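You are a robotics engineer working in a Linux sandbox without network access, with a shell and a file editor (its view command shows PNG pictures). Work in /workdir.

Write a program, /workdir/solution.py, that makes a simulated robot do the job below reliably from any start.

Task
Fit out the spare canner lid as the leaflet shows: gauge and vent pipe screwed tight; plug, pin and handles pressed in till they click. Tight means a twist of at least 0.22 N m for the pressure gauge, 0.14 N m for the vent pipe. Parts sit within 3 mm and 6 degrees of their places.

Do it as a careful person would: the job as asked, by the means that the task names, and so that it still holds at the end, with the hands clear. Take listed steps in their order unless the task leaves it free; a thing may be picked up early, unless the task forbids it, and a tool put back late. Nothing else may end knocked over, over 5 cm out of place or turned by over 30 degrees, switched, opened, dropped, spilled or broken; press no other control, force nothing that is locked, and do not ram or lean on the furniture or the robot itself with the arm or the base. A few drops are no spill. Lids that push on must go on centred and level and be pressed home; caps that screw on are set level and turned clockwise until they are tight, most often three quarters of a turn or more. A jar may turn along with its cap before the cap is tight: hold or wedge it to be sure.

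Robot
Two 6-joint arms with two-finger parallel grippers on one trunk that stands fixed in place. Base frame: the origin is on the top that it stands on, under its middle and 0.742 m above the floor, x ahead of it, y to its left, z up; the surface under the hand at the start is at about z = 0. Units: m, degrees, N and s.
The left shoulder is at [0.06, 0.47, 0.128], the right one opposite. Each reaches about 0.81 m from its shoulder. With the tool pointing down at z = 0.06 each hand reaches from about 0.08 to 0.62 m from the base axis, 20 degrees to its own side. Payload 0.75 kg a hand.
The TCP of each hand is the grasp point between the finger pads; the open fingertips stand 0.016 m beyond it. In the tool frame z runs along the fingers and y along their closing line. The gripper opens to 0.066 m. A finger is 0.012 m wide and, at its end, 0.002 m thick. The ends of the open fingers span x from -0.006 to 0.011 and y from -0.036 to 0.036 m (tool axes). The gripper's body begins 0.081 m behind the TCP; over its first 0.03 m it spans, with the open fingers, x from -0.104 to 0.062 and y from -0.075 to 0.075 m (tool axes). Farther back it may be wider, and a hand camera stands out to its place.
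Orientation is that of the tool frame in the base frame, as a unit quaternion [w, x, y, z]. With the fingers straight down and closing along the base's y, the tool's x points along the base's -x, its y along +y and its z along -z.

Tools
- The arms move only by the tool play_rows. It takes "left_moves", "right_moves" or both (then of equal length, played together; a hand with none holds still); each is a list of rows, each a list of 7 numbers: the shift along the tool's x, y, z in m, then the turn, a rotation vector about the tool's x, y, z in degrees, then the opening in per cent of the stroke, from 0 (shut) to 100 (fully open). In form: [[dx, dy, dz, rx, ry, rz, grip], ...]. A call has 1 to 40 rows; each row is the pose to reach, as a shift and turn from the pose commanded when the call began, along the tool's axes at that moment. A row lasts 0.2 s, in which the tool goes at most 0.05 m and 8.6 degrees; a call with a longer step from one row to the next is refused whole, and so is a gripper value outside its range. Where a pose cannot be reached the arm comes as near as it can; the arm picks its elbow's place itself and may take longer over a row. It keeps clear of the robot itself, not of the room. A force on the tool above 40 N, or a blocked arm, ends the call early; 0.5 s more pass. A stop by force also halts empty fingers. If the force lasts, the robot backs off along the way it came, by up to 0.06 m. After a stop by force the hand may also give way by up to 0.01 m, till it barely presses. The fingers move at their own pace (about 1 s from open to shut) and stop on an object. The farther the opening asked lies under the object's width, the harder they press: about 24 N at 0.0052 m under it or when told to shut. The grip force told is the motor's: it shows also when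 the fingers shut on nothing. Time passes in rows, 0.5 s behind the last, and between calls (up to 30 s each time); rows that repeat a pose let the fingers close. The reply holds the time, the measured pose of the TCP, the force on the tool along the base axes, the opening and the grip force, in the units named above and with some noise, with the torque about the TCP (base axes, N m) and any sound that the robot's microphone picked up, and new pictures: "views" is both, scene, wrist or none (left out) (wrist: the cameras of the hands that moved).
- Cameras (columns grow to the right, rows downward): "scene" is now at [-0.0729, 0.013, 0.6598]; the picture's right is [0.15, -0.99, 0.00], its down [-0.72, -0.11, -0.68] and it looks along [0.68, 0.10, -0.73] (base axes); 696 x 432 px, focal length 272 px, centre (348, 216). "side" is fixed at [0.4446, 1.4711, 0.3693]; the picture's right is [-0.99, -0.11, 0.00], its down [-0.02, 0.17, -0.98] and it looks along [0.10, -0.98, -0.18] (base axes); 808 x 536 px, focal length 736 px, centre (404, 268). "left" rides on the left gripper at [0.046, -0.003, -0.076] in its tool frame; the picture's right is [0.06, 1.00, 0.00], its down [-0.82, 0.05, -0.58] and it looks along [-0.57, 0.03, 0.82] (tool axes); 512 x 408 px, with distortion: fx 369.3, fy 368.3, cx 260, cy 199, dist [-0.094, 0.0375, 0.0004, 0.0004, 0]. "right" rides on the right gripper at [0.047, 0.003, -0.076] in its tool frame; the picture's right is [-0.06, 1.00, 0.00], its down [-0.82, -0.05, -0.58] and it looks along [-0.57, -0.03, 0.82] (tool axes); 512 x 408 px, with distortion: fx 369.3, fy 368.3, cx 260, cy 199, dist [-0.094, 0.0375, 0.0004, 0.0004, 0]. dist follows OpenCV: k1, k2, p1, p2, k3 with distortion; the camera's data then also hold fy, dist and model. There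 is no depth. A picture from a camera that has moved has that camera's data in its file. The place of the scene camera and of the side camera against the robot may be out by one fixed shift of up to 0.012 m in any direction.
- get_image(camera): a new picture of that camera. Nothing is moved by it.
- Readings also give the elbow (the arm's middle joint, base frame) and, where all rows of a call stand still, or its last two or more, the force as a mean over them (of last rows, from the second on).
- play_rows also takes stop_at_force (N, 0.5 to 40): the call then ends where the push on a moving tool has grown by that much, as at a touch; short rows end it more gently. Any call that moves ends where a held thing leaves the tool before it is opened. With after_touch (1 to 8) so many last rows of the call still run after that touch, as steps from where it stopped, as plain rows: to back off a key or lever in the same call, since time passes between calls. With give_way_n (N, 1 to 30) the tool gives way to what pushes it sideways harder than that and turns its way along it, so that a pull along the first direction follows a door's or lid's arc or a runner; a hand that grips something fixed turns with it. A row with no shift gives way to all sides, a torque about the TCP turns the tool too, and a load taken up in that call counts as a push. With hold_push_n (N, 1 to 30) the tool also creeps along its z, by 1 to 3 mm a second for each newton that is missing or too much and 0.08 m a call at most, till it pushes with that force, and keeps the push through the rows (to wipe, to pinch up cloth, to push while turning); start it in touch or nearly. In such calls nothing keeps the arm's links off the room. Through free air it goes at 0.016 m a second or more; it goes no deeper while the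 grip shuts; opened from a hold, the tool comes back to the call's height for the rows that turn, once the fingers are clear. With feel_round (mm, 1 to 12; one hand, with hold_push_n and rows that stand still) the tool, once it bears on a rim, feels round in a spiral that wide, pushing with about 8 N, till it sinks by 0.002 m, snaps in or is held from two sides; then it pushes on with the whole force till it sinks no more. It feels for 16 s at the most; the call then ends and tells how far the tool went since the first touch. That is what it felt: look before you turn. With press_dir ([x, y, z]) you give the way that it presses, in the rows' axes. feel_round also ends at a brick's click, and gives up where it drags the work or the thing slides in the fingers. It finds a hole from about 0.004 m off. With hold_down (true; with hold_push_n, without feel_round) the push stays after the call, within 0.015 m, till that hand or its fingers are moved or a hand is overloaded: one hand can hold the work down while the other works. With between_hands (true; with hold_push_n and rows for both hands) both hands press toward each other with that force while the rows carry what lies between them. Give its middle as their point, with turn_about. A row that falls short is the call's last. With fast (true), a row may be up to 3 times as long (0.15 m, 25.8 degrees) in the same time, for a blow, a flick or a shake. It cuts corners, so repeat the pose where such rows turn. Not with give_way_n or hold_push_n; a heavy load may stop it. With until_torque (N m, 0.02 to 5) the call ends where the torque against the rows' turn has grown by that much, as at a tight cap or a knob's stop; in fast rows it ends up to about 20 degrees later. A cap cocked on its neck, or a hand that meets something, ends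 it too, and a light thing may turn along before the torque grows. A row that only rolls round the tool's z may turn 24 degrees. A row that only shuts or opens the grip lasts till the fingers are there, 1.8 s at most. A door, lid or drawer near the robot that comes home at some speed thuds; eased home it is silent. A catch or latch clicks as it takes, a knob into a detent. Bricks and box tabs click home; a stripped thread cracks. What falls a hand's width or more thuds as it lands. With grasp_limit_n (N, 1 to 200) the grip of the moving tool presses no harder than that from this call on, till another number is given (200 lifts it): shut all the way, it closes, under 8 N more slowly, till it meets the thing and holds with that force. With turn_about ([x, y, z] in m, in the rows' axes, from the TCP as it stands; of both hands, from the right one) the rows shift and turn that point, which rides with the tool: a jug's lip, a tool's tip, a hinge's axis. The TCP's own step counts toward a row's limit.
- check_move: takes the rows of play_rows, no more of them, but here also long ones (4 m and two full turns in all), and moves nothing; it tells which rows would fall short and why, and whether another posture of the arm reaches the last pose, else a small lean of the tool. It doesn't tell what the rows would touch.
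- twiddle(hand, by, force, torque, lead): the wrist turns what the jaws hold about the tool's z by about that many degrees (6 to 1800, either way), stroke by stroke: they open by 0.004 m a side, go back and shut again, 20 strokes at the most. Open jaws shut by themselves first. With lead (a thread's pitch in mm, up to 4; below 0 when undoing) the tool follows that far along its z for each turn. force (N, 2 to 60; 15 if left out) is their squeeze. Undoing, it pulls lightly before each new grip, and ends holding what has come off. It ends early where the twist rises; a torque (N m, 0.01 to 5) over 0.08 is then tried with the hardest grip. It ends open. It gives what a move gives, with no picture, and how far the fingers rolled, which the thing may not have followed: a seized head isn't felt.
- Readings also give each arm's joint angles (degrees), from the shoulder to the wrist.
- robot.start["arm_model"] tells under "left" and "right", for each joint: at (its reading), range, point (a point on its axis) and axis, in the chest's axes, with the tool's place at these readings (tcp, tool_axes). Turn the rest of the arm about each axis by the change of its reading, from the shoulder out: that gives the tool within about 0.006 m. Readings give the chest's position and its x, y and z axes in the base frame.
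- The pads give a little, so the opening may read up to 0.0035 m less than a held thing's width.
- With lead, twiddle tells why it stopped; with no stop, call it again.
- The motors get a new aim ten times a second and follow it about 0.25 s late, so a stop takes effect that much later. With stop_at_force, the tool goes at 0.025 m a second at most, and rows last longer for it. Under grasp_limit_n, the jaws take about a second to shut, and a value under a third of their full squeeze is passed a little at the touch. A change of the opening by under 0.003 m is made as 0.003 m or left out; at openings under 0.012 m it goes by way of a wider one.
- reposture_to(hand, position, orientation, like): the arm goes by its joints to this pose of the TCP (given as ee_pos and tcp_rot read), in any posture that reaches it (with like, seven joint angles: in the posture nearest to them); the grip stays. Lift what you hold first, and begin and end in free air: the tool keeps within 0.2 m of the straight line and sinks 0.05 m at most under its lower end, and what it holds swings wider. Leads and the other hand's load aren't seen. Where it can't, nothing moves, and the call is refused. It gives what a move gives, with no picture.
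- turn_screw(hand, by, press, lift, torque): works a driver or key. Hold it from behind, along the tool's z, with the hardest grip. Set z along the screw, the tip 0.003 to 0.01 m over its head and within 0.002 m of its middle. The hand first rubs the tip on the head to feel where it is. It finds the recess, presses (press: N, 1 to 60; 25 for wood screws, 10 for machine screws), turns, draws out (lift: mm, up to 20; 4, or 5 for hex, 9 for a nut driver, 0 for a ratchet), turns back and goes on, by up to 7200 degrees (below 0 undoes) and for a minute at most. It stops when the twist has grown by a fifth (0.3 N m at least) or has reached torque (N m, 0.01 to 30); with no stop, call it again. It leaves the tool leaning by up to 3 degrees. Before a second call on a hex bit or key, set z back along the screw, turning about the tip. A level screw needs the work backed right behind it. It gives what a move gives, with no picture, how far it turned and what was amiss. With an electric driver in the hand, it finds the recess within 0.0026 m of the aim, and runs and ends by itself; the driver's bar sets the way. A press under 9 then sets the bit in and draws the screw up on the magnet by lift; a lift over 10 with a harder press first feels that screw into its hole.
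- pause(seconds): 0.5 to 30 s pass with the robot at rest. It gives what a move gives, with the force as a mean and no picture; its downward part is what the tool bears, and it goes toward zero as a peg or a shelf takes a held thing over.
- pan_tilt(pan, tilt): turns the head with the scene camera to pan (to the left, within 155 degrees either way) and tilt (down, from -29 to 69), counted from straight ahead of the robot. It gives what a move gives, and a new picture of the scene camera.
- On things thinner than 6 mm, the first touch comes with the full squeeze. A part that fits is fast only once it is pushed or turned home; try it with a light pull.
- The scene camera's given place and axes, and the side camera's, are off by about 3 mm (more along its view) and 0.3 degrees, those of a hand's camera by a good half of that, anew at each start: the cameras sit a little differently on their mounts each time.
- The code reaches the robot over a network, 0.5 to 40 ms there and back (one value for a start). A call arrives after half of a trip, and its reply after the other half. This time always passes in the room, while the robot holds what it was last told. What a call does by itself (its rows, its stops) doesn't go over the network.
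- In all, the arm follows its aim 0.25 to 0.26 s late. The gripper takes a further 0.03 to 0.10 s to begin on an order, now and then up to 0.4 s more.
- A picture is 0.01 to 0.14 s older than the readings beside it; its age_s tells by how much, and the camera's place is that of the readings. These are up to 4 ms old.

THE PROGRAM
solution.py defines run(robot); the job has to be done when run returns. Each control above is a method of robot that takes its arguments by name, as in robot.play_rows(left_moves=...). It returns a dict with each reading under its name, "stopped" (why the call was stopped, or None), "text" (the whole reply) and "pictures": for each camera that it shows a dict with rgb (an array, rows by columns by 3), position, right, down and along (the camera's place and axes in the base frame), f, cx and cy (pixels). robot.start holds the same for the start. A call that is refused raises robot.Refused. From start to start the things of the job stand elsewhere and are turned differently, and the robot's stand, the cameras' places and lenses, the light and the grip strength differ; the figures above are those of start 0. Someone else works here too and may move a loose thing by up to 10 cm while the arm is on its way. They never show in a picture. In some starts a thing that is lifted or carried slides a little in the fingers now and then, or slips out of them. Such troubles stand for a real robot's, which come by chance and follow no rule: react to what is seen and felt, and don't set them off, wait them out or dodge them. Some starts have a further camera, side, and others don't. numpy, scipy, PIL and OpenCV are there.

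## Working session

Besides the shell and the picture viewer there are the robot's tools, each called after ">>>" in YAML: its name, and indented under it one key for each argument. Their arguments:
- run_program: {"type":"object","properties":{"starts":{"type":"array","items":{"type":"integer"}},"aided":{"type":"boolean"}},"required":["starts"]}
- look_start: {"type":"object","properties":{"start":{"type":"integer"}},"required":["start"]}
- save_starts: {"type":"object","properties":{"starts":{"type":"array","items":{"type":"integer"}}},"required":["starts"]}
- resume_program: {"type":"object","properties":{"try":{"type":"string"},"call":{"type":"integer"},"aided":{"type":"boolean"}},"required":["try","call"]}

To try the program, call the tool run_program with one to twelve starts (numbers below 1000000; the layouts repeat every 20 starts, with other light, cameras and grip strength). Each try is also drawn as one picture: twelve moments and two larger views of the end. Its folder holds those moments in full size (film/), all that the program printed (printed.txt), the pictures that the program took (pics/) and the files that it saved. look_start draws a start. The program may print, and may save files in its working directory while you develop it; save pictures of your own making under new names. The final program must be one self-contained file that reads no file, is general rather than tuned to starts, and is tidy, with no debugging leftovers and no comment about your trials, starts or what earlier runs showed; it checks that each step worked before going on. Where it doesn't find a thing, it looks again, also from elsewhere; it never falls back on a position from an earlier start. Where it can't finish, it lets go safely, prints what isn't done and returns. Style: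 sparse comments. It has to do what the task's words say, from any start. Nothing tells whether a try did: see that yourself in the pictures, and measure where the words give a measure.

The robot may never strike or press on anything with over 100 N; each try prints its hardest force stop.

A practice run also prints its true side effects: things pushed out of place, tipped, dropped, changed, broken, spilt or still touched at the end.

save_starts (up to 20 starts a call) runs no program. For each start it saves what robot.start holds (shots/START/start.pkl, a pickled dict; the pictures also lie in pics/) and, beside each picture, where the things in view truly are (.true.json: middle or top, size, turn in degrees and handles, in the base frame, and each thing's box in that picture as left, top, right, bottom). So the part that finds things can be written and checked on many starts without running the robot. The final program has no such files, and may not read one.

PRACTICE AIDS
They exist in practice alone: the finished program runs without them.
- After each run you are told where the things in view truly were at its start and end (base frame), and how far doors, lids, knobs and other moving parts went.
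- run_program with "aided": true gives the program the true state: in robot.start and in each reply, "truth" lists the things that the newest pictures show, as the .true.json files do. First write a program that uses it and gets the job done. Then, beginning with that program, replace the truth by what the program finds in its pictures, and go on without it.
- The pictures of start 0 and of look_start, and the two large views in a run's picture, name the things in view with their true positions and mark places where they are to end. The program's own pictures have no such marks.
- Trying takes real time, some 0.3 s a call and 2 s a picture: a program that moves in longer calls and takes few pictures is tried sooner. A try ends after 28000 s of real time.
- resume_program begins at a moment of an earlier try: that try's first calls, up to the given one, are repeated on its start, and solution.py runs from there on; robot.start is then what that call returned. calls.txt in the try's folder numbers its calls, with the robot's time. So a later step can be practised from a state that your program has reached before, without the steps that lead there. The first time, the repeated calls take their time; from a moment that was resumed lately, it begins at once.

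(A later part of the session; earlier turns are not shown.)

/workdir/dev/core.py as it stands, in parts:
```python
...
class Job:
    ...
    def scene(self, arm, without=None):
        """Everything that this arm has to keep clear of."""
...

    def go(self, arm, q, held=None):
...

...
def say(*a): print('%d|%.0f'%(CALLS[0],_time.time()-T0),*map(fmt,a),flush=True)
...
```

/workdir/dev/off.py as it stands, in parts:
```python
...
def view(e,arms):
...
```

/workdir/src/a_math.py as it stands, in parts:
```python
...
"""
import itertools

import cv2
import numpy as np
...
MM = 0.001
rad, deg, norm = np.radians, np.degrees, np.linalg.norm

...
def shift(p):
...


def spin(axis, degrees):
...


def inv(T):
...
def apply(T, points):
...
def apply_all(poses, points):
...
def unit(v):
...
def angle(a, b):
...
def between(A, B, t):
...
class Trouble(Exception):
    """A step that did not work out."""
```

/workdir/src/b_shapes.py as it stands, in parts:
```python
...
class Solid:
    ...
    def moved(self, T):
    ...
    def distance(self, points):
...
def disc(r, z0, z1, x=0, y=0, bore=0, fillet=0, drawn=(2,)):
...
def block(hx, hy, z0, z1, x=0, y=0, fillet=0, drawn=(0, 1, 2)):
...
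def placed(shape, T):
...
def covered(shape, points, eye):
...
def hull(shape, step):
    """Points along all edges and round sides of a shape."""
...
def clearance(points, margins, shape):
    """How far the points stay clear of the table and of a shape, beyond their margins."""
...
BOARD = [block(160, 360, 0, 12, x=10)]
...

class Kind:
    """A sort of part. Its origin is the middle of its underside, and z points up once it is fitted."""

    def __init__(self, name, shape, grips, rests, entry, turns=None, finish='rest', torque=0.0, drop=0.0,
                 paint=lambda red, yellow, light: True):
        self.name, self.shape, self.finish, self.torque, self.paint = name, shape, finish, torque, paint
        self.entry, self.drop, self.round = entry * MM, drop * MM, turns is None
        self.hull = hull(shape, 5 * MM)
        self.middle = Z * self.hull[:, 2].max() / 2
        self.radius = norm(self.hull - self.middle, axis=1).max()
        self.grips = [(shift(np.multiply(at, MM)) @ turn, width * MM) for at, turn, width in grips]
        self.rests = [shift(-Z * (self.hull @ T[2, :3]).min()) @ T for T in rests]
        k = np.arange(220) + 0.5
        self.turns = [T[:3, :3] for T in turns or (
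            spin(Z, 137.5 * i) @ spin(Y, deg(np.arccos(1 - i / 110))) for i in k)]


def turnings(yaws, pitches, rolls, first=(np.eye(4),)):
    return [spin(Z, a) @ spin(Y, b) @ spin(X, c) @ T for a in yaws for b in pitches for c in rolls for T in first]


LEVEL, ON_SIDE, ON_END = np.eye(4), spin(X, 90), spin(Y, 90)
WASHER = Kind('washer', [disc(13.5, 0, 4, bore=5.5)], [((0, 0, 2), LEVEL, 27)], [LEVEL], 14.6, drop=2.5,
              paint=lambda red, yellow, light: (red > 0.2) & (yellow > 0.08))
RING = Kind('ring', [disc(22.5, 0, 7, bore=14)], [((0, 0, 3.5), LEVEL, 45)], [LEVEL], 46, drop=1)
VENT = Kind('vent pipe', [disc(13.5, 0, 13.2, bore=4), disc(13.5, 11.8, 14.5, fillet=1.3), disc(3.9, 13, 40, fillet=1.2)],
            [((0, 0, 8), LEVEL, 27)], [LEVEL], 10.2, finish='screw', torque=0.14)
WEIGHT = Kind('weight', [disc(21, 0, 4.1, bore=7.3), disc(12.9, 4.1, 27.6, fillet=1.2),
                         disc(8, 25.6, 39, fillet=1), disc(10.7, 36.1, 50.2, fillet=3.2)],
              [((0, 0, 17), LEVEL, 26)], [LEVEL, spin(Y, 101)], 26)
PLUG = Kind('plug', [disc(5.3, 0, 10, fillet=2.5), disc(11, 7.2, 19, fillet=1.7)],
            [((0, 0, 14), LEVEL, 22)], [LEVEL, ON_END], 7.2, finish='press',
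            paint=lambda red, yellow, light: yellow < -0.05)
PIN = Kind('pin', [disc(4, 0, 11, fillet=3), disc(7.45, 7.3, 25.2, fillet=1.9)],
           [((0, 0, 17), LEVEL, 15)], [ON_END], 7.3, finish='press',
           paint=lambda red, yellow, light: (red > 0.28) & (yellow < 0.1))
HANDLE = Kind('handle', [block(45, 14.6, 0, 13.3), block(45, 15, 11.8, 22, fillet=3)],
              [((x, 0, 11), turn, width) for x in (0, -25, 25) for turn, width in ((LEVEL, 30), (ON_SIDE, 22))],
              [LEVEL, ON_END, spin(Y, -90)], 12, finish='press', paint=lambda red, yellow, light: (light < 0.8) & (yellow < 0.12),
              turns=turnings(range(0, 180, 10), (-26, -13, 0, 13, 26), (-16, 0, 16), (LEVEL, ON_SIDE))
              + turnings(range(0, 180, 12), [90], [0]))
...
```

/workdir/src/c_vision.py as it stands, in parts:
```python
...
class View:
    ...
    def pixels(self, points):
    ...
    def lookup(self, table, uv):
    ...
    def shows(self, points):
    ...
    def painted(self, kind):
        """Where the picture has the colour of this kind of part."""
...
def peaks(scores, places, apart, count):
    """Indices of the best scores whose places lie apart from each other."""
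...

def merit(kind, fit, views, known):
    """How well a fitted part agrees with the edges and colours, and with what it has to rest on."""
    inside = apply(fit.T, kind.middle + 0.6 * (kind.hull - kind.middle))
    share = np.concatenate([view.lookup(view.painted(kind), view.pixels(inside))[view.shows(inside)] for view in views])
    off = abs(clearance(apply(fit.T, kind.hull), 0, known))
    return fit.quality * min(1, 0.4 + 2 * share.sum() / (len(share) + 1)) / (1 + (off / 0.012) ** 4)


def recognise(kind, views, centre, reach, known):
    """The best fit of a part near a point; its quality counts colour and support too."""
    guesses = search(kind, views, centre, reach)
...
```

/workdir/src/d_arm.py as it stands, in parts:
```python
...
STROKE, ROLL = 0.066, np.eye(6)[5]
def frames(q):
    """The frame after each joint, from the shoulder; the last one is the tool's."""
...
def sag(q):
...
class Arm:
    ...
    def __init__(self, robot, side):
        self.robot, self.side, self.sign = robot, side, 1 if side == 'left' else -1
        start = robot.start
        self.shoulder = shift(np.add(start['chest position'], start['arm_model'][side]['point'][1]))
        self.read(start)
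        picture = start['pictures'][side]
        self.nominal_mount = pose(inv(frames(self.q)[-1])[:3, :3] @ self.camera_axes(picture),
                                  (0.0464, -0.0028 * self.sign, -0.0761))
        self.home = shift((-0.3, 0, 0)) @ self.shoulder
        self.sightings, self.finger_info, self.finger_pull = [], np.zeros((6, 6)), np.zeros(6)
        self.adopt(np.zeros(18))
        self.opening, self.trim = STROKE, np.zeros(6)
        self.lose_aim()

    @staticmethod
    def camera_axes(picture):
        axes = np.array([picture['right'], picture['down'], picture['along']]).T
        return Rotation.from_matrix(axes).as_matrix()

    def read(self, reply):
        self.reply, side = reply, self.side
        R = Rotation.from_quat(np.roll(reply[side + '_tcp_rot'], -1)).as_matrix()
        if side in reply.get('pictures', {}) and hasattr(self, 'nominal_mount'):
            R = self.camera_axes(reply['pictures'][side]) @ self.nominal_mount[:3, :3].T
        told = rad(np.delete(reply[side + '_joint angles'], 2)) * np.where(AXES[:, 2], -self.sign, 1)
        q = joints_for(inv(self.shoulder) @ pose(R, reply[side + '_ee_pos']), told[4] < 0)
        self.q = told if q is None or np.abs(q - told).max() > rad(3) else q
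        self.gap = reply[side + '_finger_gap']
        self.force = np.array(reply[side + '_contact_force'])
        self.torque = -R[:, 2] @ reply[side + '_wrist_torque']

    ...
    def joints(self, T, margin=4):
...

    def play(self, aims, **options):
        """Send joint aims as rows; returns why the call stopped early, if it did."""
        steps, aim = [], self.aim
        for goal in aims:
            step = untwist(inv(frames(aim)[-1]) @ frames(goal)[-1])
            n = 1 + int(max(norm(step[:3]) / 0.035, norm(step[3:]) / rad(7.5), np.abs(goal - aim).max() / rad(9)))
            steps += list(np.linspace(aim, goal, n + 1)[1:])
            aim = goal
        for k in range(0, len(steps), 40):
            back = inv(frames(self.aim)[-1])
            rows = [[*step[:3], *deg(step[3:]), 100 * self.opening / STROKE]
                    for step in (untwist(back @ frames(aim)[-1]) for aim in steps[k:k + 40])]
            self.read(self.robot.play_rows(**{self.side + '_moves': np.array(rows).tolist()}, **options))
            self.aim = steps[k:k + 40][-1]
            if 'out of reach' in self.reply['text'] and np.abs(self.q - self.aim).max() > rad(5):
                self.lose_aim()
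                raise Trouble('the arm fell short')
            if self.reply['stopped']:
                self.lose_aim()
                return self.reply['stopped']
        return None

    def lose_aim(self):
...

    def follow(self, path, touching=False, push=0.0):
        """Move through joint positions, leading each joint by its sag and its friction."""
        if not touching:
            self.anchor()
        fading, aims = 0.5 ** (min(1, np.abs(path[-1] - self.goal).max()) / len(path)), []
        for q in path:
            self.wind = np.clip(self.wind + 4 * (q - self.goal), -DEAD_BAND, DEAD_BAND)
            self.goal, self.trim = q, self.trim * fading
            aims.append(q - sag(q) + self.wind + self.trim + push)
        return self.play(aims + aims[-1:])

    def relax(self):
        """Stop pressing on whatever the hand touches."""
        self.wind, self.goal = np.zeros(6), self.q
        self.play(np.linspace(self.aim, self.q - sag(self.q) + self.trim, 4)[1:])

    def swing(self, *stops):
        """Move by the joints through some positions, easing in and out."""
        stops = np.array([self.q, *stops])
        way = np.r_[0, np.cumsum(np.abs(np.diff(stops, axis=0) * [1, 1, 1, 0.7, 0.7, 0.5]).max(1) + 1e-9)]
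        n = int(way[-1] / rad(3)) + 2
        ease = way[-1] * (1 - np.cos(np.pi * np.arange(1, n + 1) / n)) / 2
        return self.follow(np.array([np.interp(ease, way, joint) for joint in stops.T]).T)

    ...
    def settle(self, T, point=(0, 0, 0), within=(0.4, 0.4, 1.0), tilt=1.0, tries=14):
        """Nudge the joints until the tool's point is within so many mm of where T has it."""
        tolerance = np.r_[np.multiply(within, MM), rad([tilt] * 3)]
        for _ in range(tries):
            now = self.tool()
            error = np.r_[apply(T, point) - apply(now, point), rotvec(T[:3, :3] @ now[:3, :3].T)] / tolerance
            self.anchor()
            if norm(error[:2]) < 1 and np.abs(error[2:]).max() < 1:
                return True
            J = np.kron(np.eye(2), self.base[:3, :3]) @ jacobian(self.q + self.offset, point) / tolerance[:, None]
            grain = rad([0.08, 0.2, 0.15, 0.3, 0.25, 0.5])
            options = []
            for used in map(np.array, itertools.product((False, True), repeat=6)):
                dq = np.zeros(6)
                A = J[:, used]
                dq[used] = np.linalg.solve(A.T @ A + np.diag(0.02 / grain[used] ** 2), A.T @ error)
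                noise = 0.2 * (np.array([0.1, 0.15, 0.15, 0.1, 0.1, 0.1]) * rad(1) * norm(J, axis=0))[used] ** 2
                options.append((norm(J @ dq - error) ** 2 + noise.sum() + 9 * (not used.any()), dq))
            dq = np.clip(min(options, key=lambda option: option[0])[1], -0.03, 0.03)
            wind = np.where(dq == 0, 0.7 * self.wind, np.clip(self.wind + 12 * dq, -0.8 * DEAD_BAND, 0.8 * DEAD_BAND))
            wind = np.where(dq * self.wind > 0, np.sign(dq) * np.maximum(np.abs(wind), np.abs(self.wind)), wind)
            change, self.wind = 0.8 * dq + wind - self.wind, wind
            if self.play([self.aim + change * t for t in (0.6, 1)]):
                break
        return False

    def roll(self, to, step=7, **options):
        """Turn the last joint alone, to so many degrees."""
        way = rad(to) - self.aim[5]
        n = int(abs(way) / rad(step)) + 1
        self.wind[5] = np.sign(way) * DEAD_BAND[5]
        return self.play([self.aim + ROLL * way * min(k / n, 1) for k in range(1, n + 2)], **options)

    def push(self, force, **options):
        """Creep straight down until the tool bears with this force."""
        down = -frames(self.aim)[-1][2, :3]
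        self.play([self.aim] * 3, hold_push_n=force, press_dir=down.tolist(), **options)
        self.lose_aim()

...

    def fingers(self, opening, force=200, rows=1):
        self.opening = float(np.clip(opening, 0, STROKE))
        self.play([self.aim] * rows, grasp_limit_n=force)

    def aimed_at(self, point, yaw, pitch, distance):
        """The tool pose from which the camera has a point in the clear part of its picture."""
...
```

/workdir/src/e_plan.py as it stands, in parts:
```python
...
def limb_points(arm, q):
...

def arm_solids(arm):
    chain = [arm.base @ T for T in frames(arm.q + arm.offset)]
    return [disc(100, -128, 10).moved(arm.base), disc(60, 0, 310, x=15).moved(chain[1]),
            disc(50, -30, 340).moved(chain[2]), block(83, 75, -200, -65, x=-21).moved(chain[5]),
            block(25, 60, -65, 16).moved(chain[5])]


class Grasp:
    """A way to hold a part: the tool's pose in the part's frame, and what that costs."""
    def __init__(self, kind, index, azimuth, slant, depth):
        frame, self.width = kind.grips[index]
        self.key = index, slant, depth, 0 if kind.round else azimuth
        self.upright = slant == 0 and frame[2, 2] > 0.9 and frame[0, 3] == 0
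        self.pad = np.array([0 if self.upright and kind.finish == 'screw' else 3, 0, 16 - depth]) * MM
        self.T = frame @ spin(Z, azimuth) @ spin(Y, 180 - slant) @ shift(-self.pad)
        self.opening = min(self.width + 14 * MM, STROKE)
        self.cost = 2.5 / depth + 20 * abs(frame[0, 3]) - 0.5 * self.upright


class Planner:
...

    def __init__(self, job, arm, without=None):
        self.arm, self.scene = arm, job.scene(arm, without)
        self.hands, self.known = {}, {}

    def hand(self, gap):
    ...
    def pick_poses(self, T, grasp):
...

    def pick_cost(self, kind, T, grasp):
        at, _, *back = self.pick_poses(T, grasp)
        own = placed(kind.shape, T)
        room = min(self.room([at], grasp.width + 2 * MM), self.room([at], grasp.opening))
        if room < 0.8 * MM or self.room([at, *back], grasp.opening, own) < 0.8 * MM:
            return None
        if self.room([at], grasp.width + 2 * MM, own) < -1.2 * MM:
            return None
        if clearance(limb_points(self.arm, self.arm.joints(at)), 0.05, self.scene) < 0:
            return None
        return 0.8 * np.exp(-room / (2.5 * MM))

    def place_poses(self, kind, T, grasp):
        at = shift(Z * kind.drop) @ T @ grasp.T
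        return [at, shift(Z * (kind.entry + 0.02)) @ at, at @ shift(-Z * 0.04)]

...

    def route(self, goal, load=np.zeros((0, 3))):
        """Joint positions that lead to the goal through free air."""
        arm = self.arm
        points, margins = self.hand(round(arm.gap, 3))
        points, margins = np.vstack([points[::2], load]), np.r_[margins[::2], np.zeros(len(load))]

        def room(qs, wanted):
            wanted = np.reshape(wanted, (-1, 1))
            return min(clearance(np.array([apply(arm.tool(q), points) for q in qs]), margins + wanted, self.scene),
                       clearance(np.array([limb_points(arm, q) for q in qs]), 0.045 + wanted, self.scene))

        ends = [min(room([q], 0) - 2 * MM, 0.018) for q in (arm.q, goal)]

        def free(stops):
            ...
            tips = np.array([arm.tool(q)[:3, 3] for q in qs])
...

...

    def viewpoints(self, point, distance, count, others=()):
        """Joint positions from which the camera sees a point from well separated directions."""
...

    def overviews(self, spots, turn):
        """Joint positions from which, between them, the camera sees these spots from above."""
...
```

```bash
cd /workdir && cp -r src src_old1 && python3 - <<'E'
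p='src/b_shapes.py'; s=open(p).read()
a=s.index('class Kind:')
s=s[:a]+'''class Kind:
    """A sort of part. Its origin is the middle of its underside, and z points up once it is fitted.

    It is let go at `drop` over its seat, and has to be brought in from `entry` over that (mm).
    A grip is a point, a turn (y is the closing line) and a width; paint tests a pixel's colour.
    """

    def __init__(self, name, shape, grips, rests, entry, drop, finish=None, torque=0.0, turns=None,
                 paint=lambda red, yellow, light: True):
        self.name, self.shape, self.finish, self.torque, self.paint = name, shape, finish, torque, paint
        self.entry, self.drop, self.round = entry * MM, drop * MM, turns is None
        self.hull = hull(shape, 5 * MM)
        self.middle = Z * self.hull[:, 2].max() / 2
        self.radius = norm(self.hull - self.middle, axis=1).max()
        self.grips = [(shift(np.multiply(at, MM)) @ turn, width * MM) for at, turn, width in grips]
        self.rests = [shift(-Z * ((self.hull - self.middle) @ T[2, :3]).min()) @ T @ shift(-self.middle) for T in rests]
        self.alike = [spin(Z, a) for a in range(0, 360, 15 if self.round else 180)]
        self.turns = [T[:3, :3] for T in turns or (
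            spin(Z, 137.5 * i) @ spin(Y, deg(np.arccos(1 - i / 110))) for i in np.arange(0.5, 220))]


def turnings(yaws, pitches, rolls, first=(np.eye(4),)):
    return [spin(Z, a) @ spin(Y, b) @ spin(X, c) @ T for a in yaws for b in pitches for c in rolls for T in first]


LEVEL, ON_SIDE, ON_END = np.eye(4), spin(X, 90), spin(Y, 90)
WASHER = Kind('washer', [disc(13.5, 0, 4, bore=5.5)], [((0, 0, 2), LEVEL, 27), ((0, 0, 3.6), LEVEL, 27)], [LEVEL],
              entry=12.1, drop=2.5, paint=lambda red, yellow, light: (red > 0.2) & (yellow > 0.08))
RING = Kind('ring', [disc(22.5, 0, 7, bore=14)], [((0, 0, 3.5), LEVEL, 45)], [LEVEL], entry=45, drop=1)
VENT = Kind('vent pipe', [disc(13.5, 0, 13.2, bore=4), disc(13.5, 11.8, 14.5, fillet=1.3), disc(3.9, 13, 40, fillet=1.2)],
            [((0, 0, 8), LEVEL, 27)], [LEVEL], entry=6.2, drop=4, finish='screw', torque=0.14)
WEIGHT = Kind('weight', [disc(21, 0, 4.1, bore=7.3), disc(12.9, 4.1, 27.6, fillet=1.2),
                         disc(8, 25.6, 39, fillet=1), disc(10.7, 36.1, 50.2, fillet=3.2)],
              [((0, 0, 17), LEVEL, 26)], [LEVEL, spin(Y, 101)], entry=22, drop=0)
PLUG = Kind('plug', [disc(5.3, 0, 10, fillet=2.5), disc(11, 7.2, 19, fillet=1.7)], [((0, 0, 14), LEVEL, 22)],
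            [LEVEL, ON_END], entry=6.2, drop=1, finish='press', paint=lambda red, yellow, light: yellow < -0.05)
PIN = Kind('pin', [disc(4, 0, 11, fillet=3), disc(7.45, 7.3, 25.2, fillet=1.9)], [((0, 0, 17), LEVEL, 15)],
           [ON_END], entry=6.3, drop=1, finish='press', paint=lambda red, yellow, light: (red > 0.28) & (yellow < 0.1))
HANDLE = Kind('handle', [block(45, 14.6, 0, 13.3), block(45, 15, 11.8, 22, fillet=3)],
              [((x, 0, 11), turn, width) for x in (0, -25, 25) for turn, width in ((LEVEL, 30), (ON_SIDE, 22))],
              [LEVEL, ON_END, spin(Y, -90)], entry=11, drop=1, finish='press',
              turns=turnings(range(0, 180, 10), (-26, -13, 0, 13, 26), (-16, 0, 16), (LEVEL, ON_SIDE))
              + turnings(range(0, 180, 12), [90], [0]), paint=lambda red, yellow, light: (light < 0.8) & (yellow < 0.12))
GAUGE = Kind('gauge', [block(10, 5.77, 0, 14.1, drawn=(1, 2)).moved(spin(Z, a)) for a in (0, 60, 120)]
             + [disc(5.9, 14.1, 23.2), disc(27.9, -11.2, 11.2, fillet=1.8).moved(shift(Z * 50 * MM) @ ON_SIDE)],
             [((0, 0, 50), spin(Z, 90), 56), ((0, 0, 58), LEVEL, 22.4)], [ON_SIDE],
             entry=6.6, drop=4, finish='screw', torque=0.22,
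             turns=turnings(range(0, 360, 12), (-14, 0, 14), (76, 90, 104)) + turnings(range(0, 180, 12), [0], [0]))
CLEAREST_FIRST = [WASHER, RING, PLUG, PIN, WEIGHT, GAUGE, HANDLE, VENT]


class Part:
    """One part: its seat on the lid, the holder where it is kept, and what is known of it so far."""

    def __init__(self, kind, side, seat, holder=None):
        self.kind, self.side, self.seat = kind, side, shift(np.multiply(seat, MM))
        self.holder = [np.multiply(holder, MM)] if holder else []
        self.T, self.in_hand, self.grasp, self.taken_at = None, None, None, None
        self.views, self.tried, self.clicks = [], [], 0
        self.placed = self.caught = self.done = False

    def middle(self):
        return apply(self.T, self.kind.middle)

    def solids(self):
        return [] if self.T is None else placed(self.kind.shape, self.T)


def tidy(kind, T):
    """The same pose of a round part, turned about its axis so that its y is level."""
    if kind in (WASHER, RING) and T[2, 2] < 0:
        T = T @ shift(2 * kind.middle) @ spin(X, 180)
    return T @ spin(Z, deg(np.arctan2(T[2, 1], T[2, 0]))) if kind.round else T


'''
open(p,'w').write(s)

p='src/c_vision.py'; s=open(p).read()
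s=s[:s.index('def merit(')]+'''def merit(kind, fit, views, known):
    """How well a fitted part agrees with the edges and colours, and with what it has to rest on."""
    inside = apply(fit.T, kind.middle + 0.8 * (kind.hull - kind.middle))
    share = np.concatenate([view.lookup(view.painted(kind), view.pixels(inside))[view.shows(inside)] for view in views])
    colour = min(1, 0.4 + 2 * share.sum() / (len(share) + 1))
    support = 1 / (1 + (clearance(apply(fit.T, kind.hull), 0, known) / 0.012) ** 4)
    return fit.quality * colour * support * (0.85 if kind is HANDLE and fit.T[2, 2] < -0.5 else 1)


'''
open(p,'w').write(s)

p='src/d_arm.py'; s=open(p).read()
s=s.replace('''        self.read(start)
''','''        self.clicks = 0
        self.read(start)
''')
s=s.replace('''        self.force = np.array(reply[side + '_contact_force'])
''','''        self.force = np.array(reply[side + '_contact_force'])  #D
        self.clicks += any(word in str(reply.get('heard')) for word in ('snap', 'click'))
''')
s=s.replace('''    def play(self, aims, **options):
        """Send joint aims as rows; returns why the call stopped early, if it did."""''','''    def play(self, aims, may_stop=False, **options):
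        """Send joint aims as rows; tells whether the call stopped early."""''')
s=s.replace('''                self.lose_aim()
                return self.reply['stopped']
        return None
''','''                self.lose_aim()
                if may_stop:
                    return True
                raise Trouble(self.reply['stopped'])
        return False
''')
s=s.replace('''    def follow(self, path, touching=False, push=0.0):''','''    def follow(self, path, touching=False):''').replace(" + self.trim + push)\n        return self.play("," + self.trim)\n        self.play(")
s=s.replace("        return self.follow(","        self.follow(")
s=s.replace('''            if self.play([self.aim + change * t for t in (0.6, 1)]):
                break
''','''            self.play([self.aim + change * t for t in (0.6, 1)])
''')
s=s.replace("self.play(np.linspace(self.aim, self.q - sag(self.q) + self.trim, 4)[1:])","self.play(np.linspace(self.aim, self.q - sag(self.q) + self.trim, 4)[1:], may_stop=True)")
s=s.replace("self.play([self.aim] * 3, hold_push_n=force,","self.play([self.aim] * 3, may_stop=True, hold_push_n=force,")
s=s.replace('''    def fingers(self, opening, force=200, rows=1):
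        self.opening = float(np.clip(opening, 0, STROKE))
        self.play([self.aim] * rows, grasp_limit_n=force)
''','''    def fingers(self, opening):
        if opening != self.opening:
            self.opening = opening
            self.play([self.aim] * 2, may_stop=True, grasp_limit_n=200)

    def holds(self):
        return self.opening == 0 and self.gap > 3 * MM
''')
s=s.replace('''    def roll(self, to, step=7, **options):
        """Turn the last joint alone, to so many degrees."""
        way = rad(to) - self.aim[5]
        n = int(abs(way) / rad(step)) + 1''','''    def roll(self, to, **options):
        """Turn the last joint alone, to so many degrees."""
        way = rad(to) - self.aim[5]
        n = int(abs(way) / rad(7)) + 1''')
open(p,'w').write(s)

p='src/e_plan.py'; s=open(p).read()
s=s.replace('''def arm_solids(arm):
    chain = [arm.base @ T for T in frames(arm.q + arm.offset)]
    return [disc(100, -128, 10).moved(arm.base), disc(60, 0, 310, x=15).moved(chain[1]),
            disc(50, -30, 340).moved(chain[2]), block(83, 75, -200, -65, x=-21).moved(chain[5]),
            block(25, 60, -65, 16).moved(chain[5])]
''','''def stand_solids(arm):
    stand = placed([disc(112, -128, -114), disc(72, -114, -55), disc(58, -55, 10)], arm.base)
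    return stand + [disc(55, 0, 700).moved(arm.base @ inv(arm.shoulder))]


def arm_solids(arm):
    chain = [arm.base @ T for T in frames(arm.q + arm.offset)]
    return [disc(60, 0, 310, x=15).moved(chain[1]), disc(50, -30, 340).moved(chain[2]),
            block(83, 75, -200, -65, x=-21).moved(chain[5]), block(25, 60, -65, 16).moved(chain[5])]
''')
s=s.replace('''        self.T = frame @ spin(Z, azimuth) @ spin(Y, 180 - slant) @ shift(-self.pad)
''','''        self.frame = frame @ spin(Z, azimuth)
        self.T = self.frame @ spin(Y, 180 - slant) @ shift(-self.pad)
        self.squared = np.array([kind is not GAUGE or index > 0, False, True])
''')
s=s.replace('''    def __init__(self, job, arm, without=None):
        self.arm, self.scene = arm, job.scene(arm, without)
        self.hands, self.known = {}, {}
''','''    def __init__(self, job, arm, part=None):
        self.arm, self.part, self.scene = arm, part, job.scene(arm, part)
        self.kind, self.hands, self.grasps = part and part.kind, {}, []
''')
s=s.replace("def pick_cost(self, kind, T, grasp):","def pick_cost(self, T, grasp):").replace("own = placed(kind.shape, T)","own = placed(self.kind.shape, T)")
a=s.index("    def place_poses("); b=s.index("    def route(")
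s=s[:a]+'''    def place_poses(self, T, grasp):
        at = T @ grasp.T
        return [at, shift(Z * (self.kind.entry + 0.02)) @ at, at @ shift(-Z * 0.04)]

    def best_place(self, places, grasp, needed=0.5 * MM):
        """The cheapest of these places for the part in this grasp, as (cost, place)."""
        options = [(self.strain(self.place_poses(T, grasp)), k) for k, T in enumerate(places)]
        best = np.inf, None
        for strain, k in sorted(option for option in options if option[0] is not None):
            if strain >= best[0]:
                break
            at, above, back = self.place_poses(places[k], grasp)
            room = min(self.room([at, between(at, above, 0.5), above], grasp.width),
                       self.room([at, back], grasp.opening))
            if room > needed:
                best = min(best, (strain + 0.8 * np.exp(-room / (2.5 * MM)), places[k]), key=first)
        return best

    def picks(self, T):
        """Reachable grasps of the part where it lies at T, the easiest first."""
        if not self.grasps:
            slants = [0, 180] + [s * a for s in (1, -1) for a in (12, 25, 33, 40, 47, 54, 62, 75, 90, 105, 120, 130, 140, 150, 165)]
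            self.grasps = [Grasp(self.kind, *choice) for choice in itertools.product(
                range(len(self.kind.grips)), range(0, 360, 15 if self.kind.round else 180), slants, (2.5, 4, 6, 9, 13))]
        tools = T @ np.array([grasp.T for grasp in self.grasps])
        tips = apply_all(tools, np.array([[-1, 0, 16], [9, 0, 16], [-104, 0, -81], [68, 0, -66]]) * MM)
        fair = (tools[:, 2, 2] < -0.4) & (np.abs(tools[:, 2, 1]) < 0.5) & (tips[..., 2].min(1) > 0)
        found = []
        for grasp, tool in itertools.compress(zip(self.grasps, tools), fair):
            strain = None if self.arm.joints(tool) is None else self.strain(self.pick_poses(T, grasp))
            if strain is not None:
                found.append((strain + grasp.cost + 2 * tool[2, 1] ** 2 + 0.3 * self.part.tried.count(grasp.key), grasp))
        return sorted(found, key=first)

    def transfer(self, T, places, costs):
        """The best (cost, grasp) that takes the part from T to one of the places in one go."""
        best = np.inf, None
        for cost, grasp in self.picks(T):
            if cost >= best[0]:
                break
            if grasp.key not in costs:
                costs[grasp.key] = self.best_place(places, grasp)[0]
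            if cost + costs[grasp.key] < best[0]:
                best = min(best, (cost + costs[grasp.key] + self.pick_cost(T, grasp), grasp), key=first)
        return best

    def free_spots(self):
        spots = np.array([(x, y * self.arm.sign, 0.012) for x in np.arange(-0.1, 0.125, 0.01) for y in np.arange(0.17, 0.315, 0.01)])
        room = np.min([solid.distance(spots + Z * 0.008) for solid in self.scene if solid not in BOARD], 0)
        return [spots[k] for k in peaks(room, spots, 0.08, 3) if room[k] > self.kind.radius + 4 * MM]

    def plan(self, seats):
        """A grasp and where to take the part: to its seats, or to be set down and grasped anew."""
        costs = {}
        best = *self.transfer(self.part.T, seats, costs), seats
        for rest in self.kind.rests if best[0] > 3.5 else ():
            yaws = [0] if self.kind.round and rest[2, 2] > 0.9 else range(0, 360, 30)
            stops = [shift(spot) @ spin(Z, yaw) @ rest for spot in self.free_spots() for yaw in yaws]
            onward = [min(self.transfer(T, seats, costs)[0], 20 + 5 * (abs(rest[2, 2] - self.part.T[2, 2]) < 0.3)) for T in stops]
            for allowed in (0.5, 1.5, 3):
                places = [T @ alike for T, cost in zip(stops, onward) if cost < min(onward) + allowed for alike in self.kind.alike]
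                cost, grasp = self.transfer(self.part.T, places, {})
                best = min(best, (cost + min(onward, default=0) + allowed + 1, grasp, places), key=first)
                if grasp:
                    break
        say('plan', self.kind.name, best[0], best[1] and best[1].key, 'direct' if best[2] is seats else 'set down')  #D
        if best[1] is None:
            raise Trouble('no way to grasp it')
        return best[1:]

'''+s[b:]
s=s.replace('''        if room < 0.8 * MM or self.room([at, *back], grasp.opening, own) < 0.8 * MM:
            return None
        if self.room([at], grasp.width + 2 * MM, own) < -1.2 * MM:
            return None
        if clearance(limb_points(self.arm, self.arm.joints(at)), 0.05, self.scene) < 0:
            return None
''','''        if (room < 0.8 * MM or self.room([at, *back], grasp.opening, own) < 0.8 * MM
                or self.room([at], grasp.width + 2 * MM, own) < -1.2 * MM
                or clearance(limb_points(self.arm, self.arm.joints(at)), 0.05, self.scene) < 0):
            return np.inf
''')
a=s.index("    def viewpoints("); b=s.index("    def overviews(")
s=s[:a]+'''    def viewpoints(self, point, distance):
        """Routes, each from where the arm then is, to see a point from well separated directions."""
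        options, rays = [], []
        for yaw, pitch, far in itertools.product(range(0, 360, 20), (-25, -5, 15), (1, 1.25, 1.6)):
            T = self.arm.aimed_at(point, yaw, pitch, distance * far)
            q, eye = self.arm.joints(T), (T @ self.arm.mount)[:3, 3]
            if q is not None and not covered(self.scene, [point + 0.025 * unit(eye - point)], eye)[0]:
                options.append((q, T, unit(eye - point), far))
        while options:
            worth = [min([60] + [angle(ray, other) for other in rays]) - 40 * far
                     - 5 * np.abs(q - self.arm.q).max() + 10 * ray[2] for q, _, ray, far in options]
            q, T, ray, _ = options.pop(int(np.argmax(worth)))
            stops = T[2, 3] > point[2] + 0.045 and self.room([T], STROKE) > 0.02 and self.route(q)
            if stops:
                rays.append(ray)
                yield stops

'''+s[b:]
open(p,'w').write(s)
p='src/a_math.py'; s=open(p).read()
s=s.replace("import itertools\n","import itertools\nimport operator\n").replace("rad, deg, norm = np.radians, np.degrees, np.linalg.norm","rad, deg, norm, first = np.radians, np.degrees, np.linalg.norm, operator.itemgetter(0)")
open(p,'w').write(s)
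E
grep -n "first" src/b_shapes.py | head -20
```

```text
17:        def add(points, tangents, first, second, fillet):
21:                a, b = (out * first).sum(1), (out * second).sum(1)
22:                points = points + fillet * (out * np.sign(a + b)[:, None] - first - second)
42:                along, first, second = np.roll(np.diag([1.0, u, v]), axis, 1)
43:                add(line((first + second) * h, axis), along, first, second, self.fillet)
161:def turnings(yaws, pitches, rolls, first=(np.eye(4),)):
162:    return [spin(Z, a) @ spin(Y, b) @ spin(X, c) @ T for a in yaws for b in pitches for c in rolls for T in first]
```

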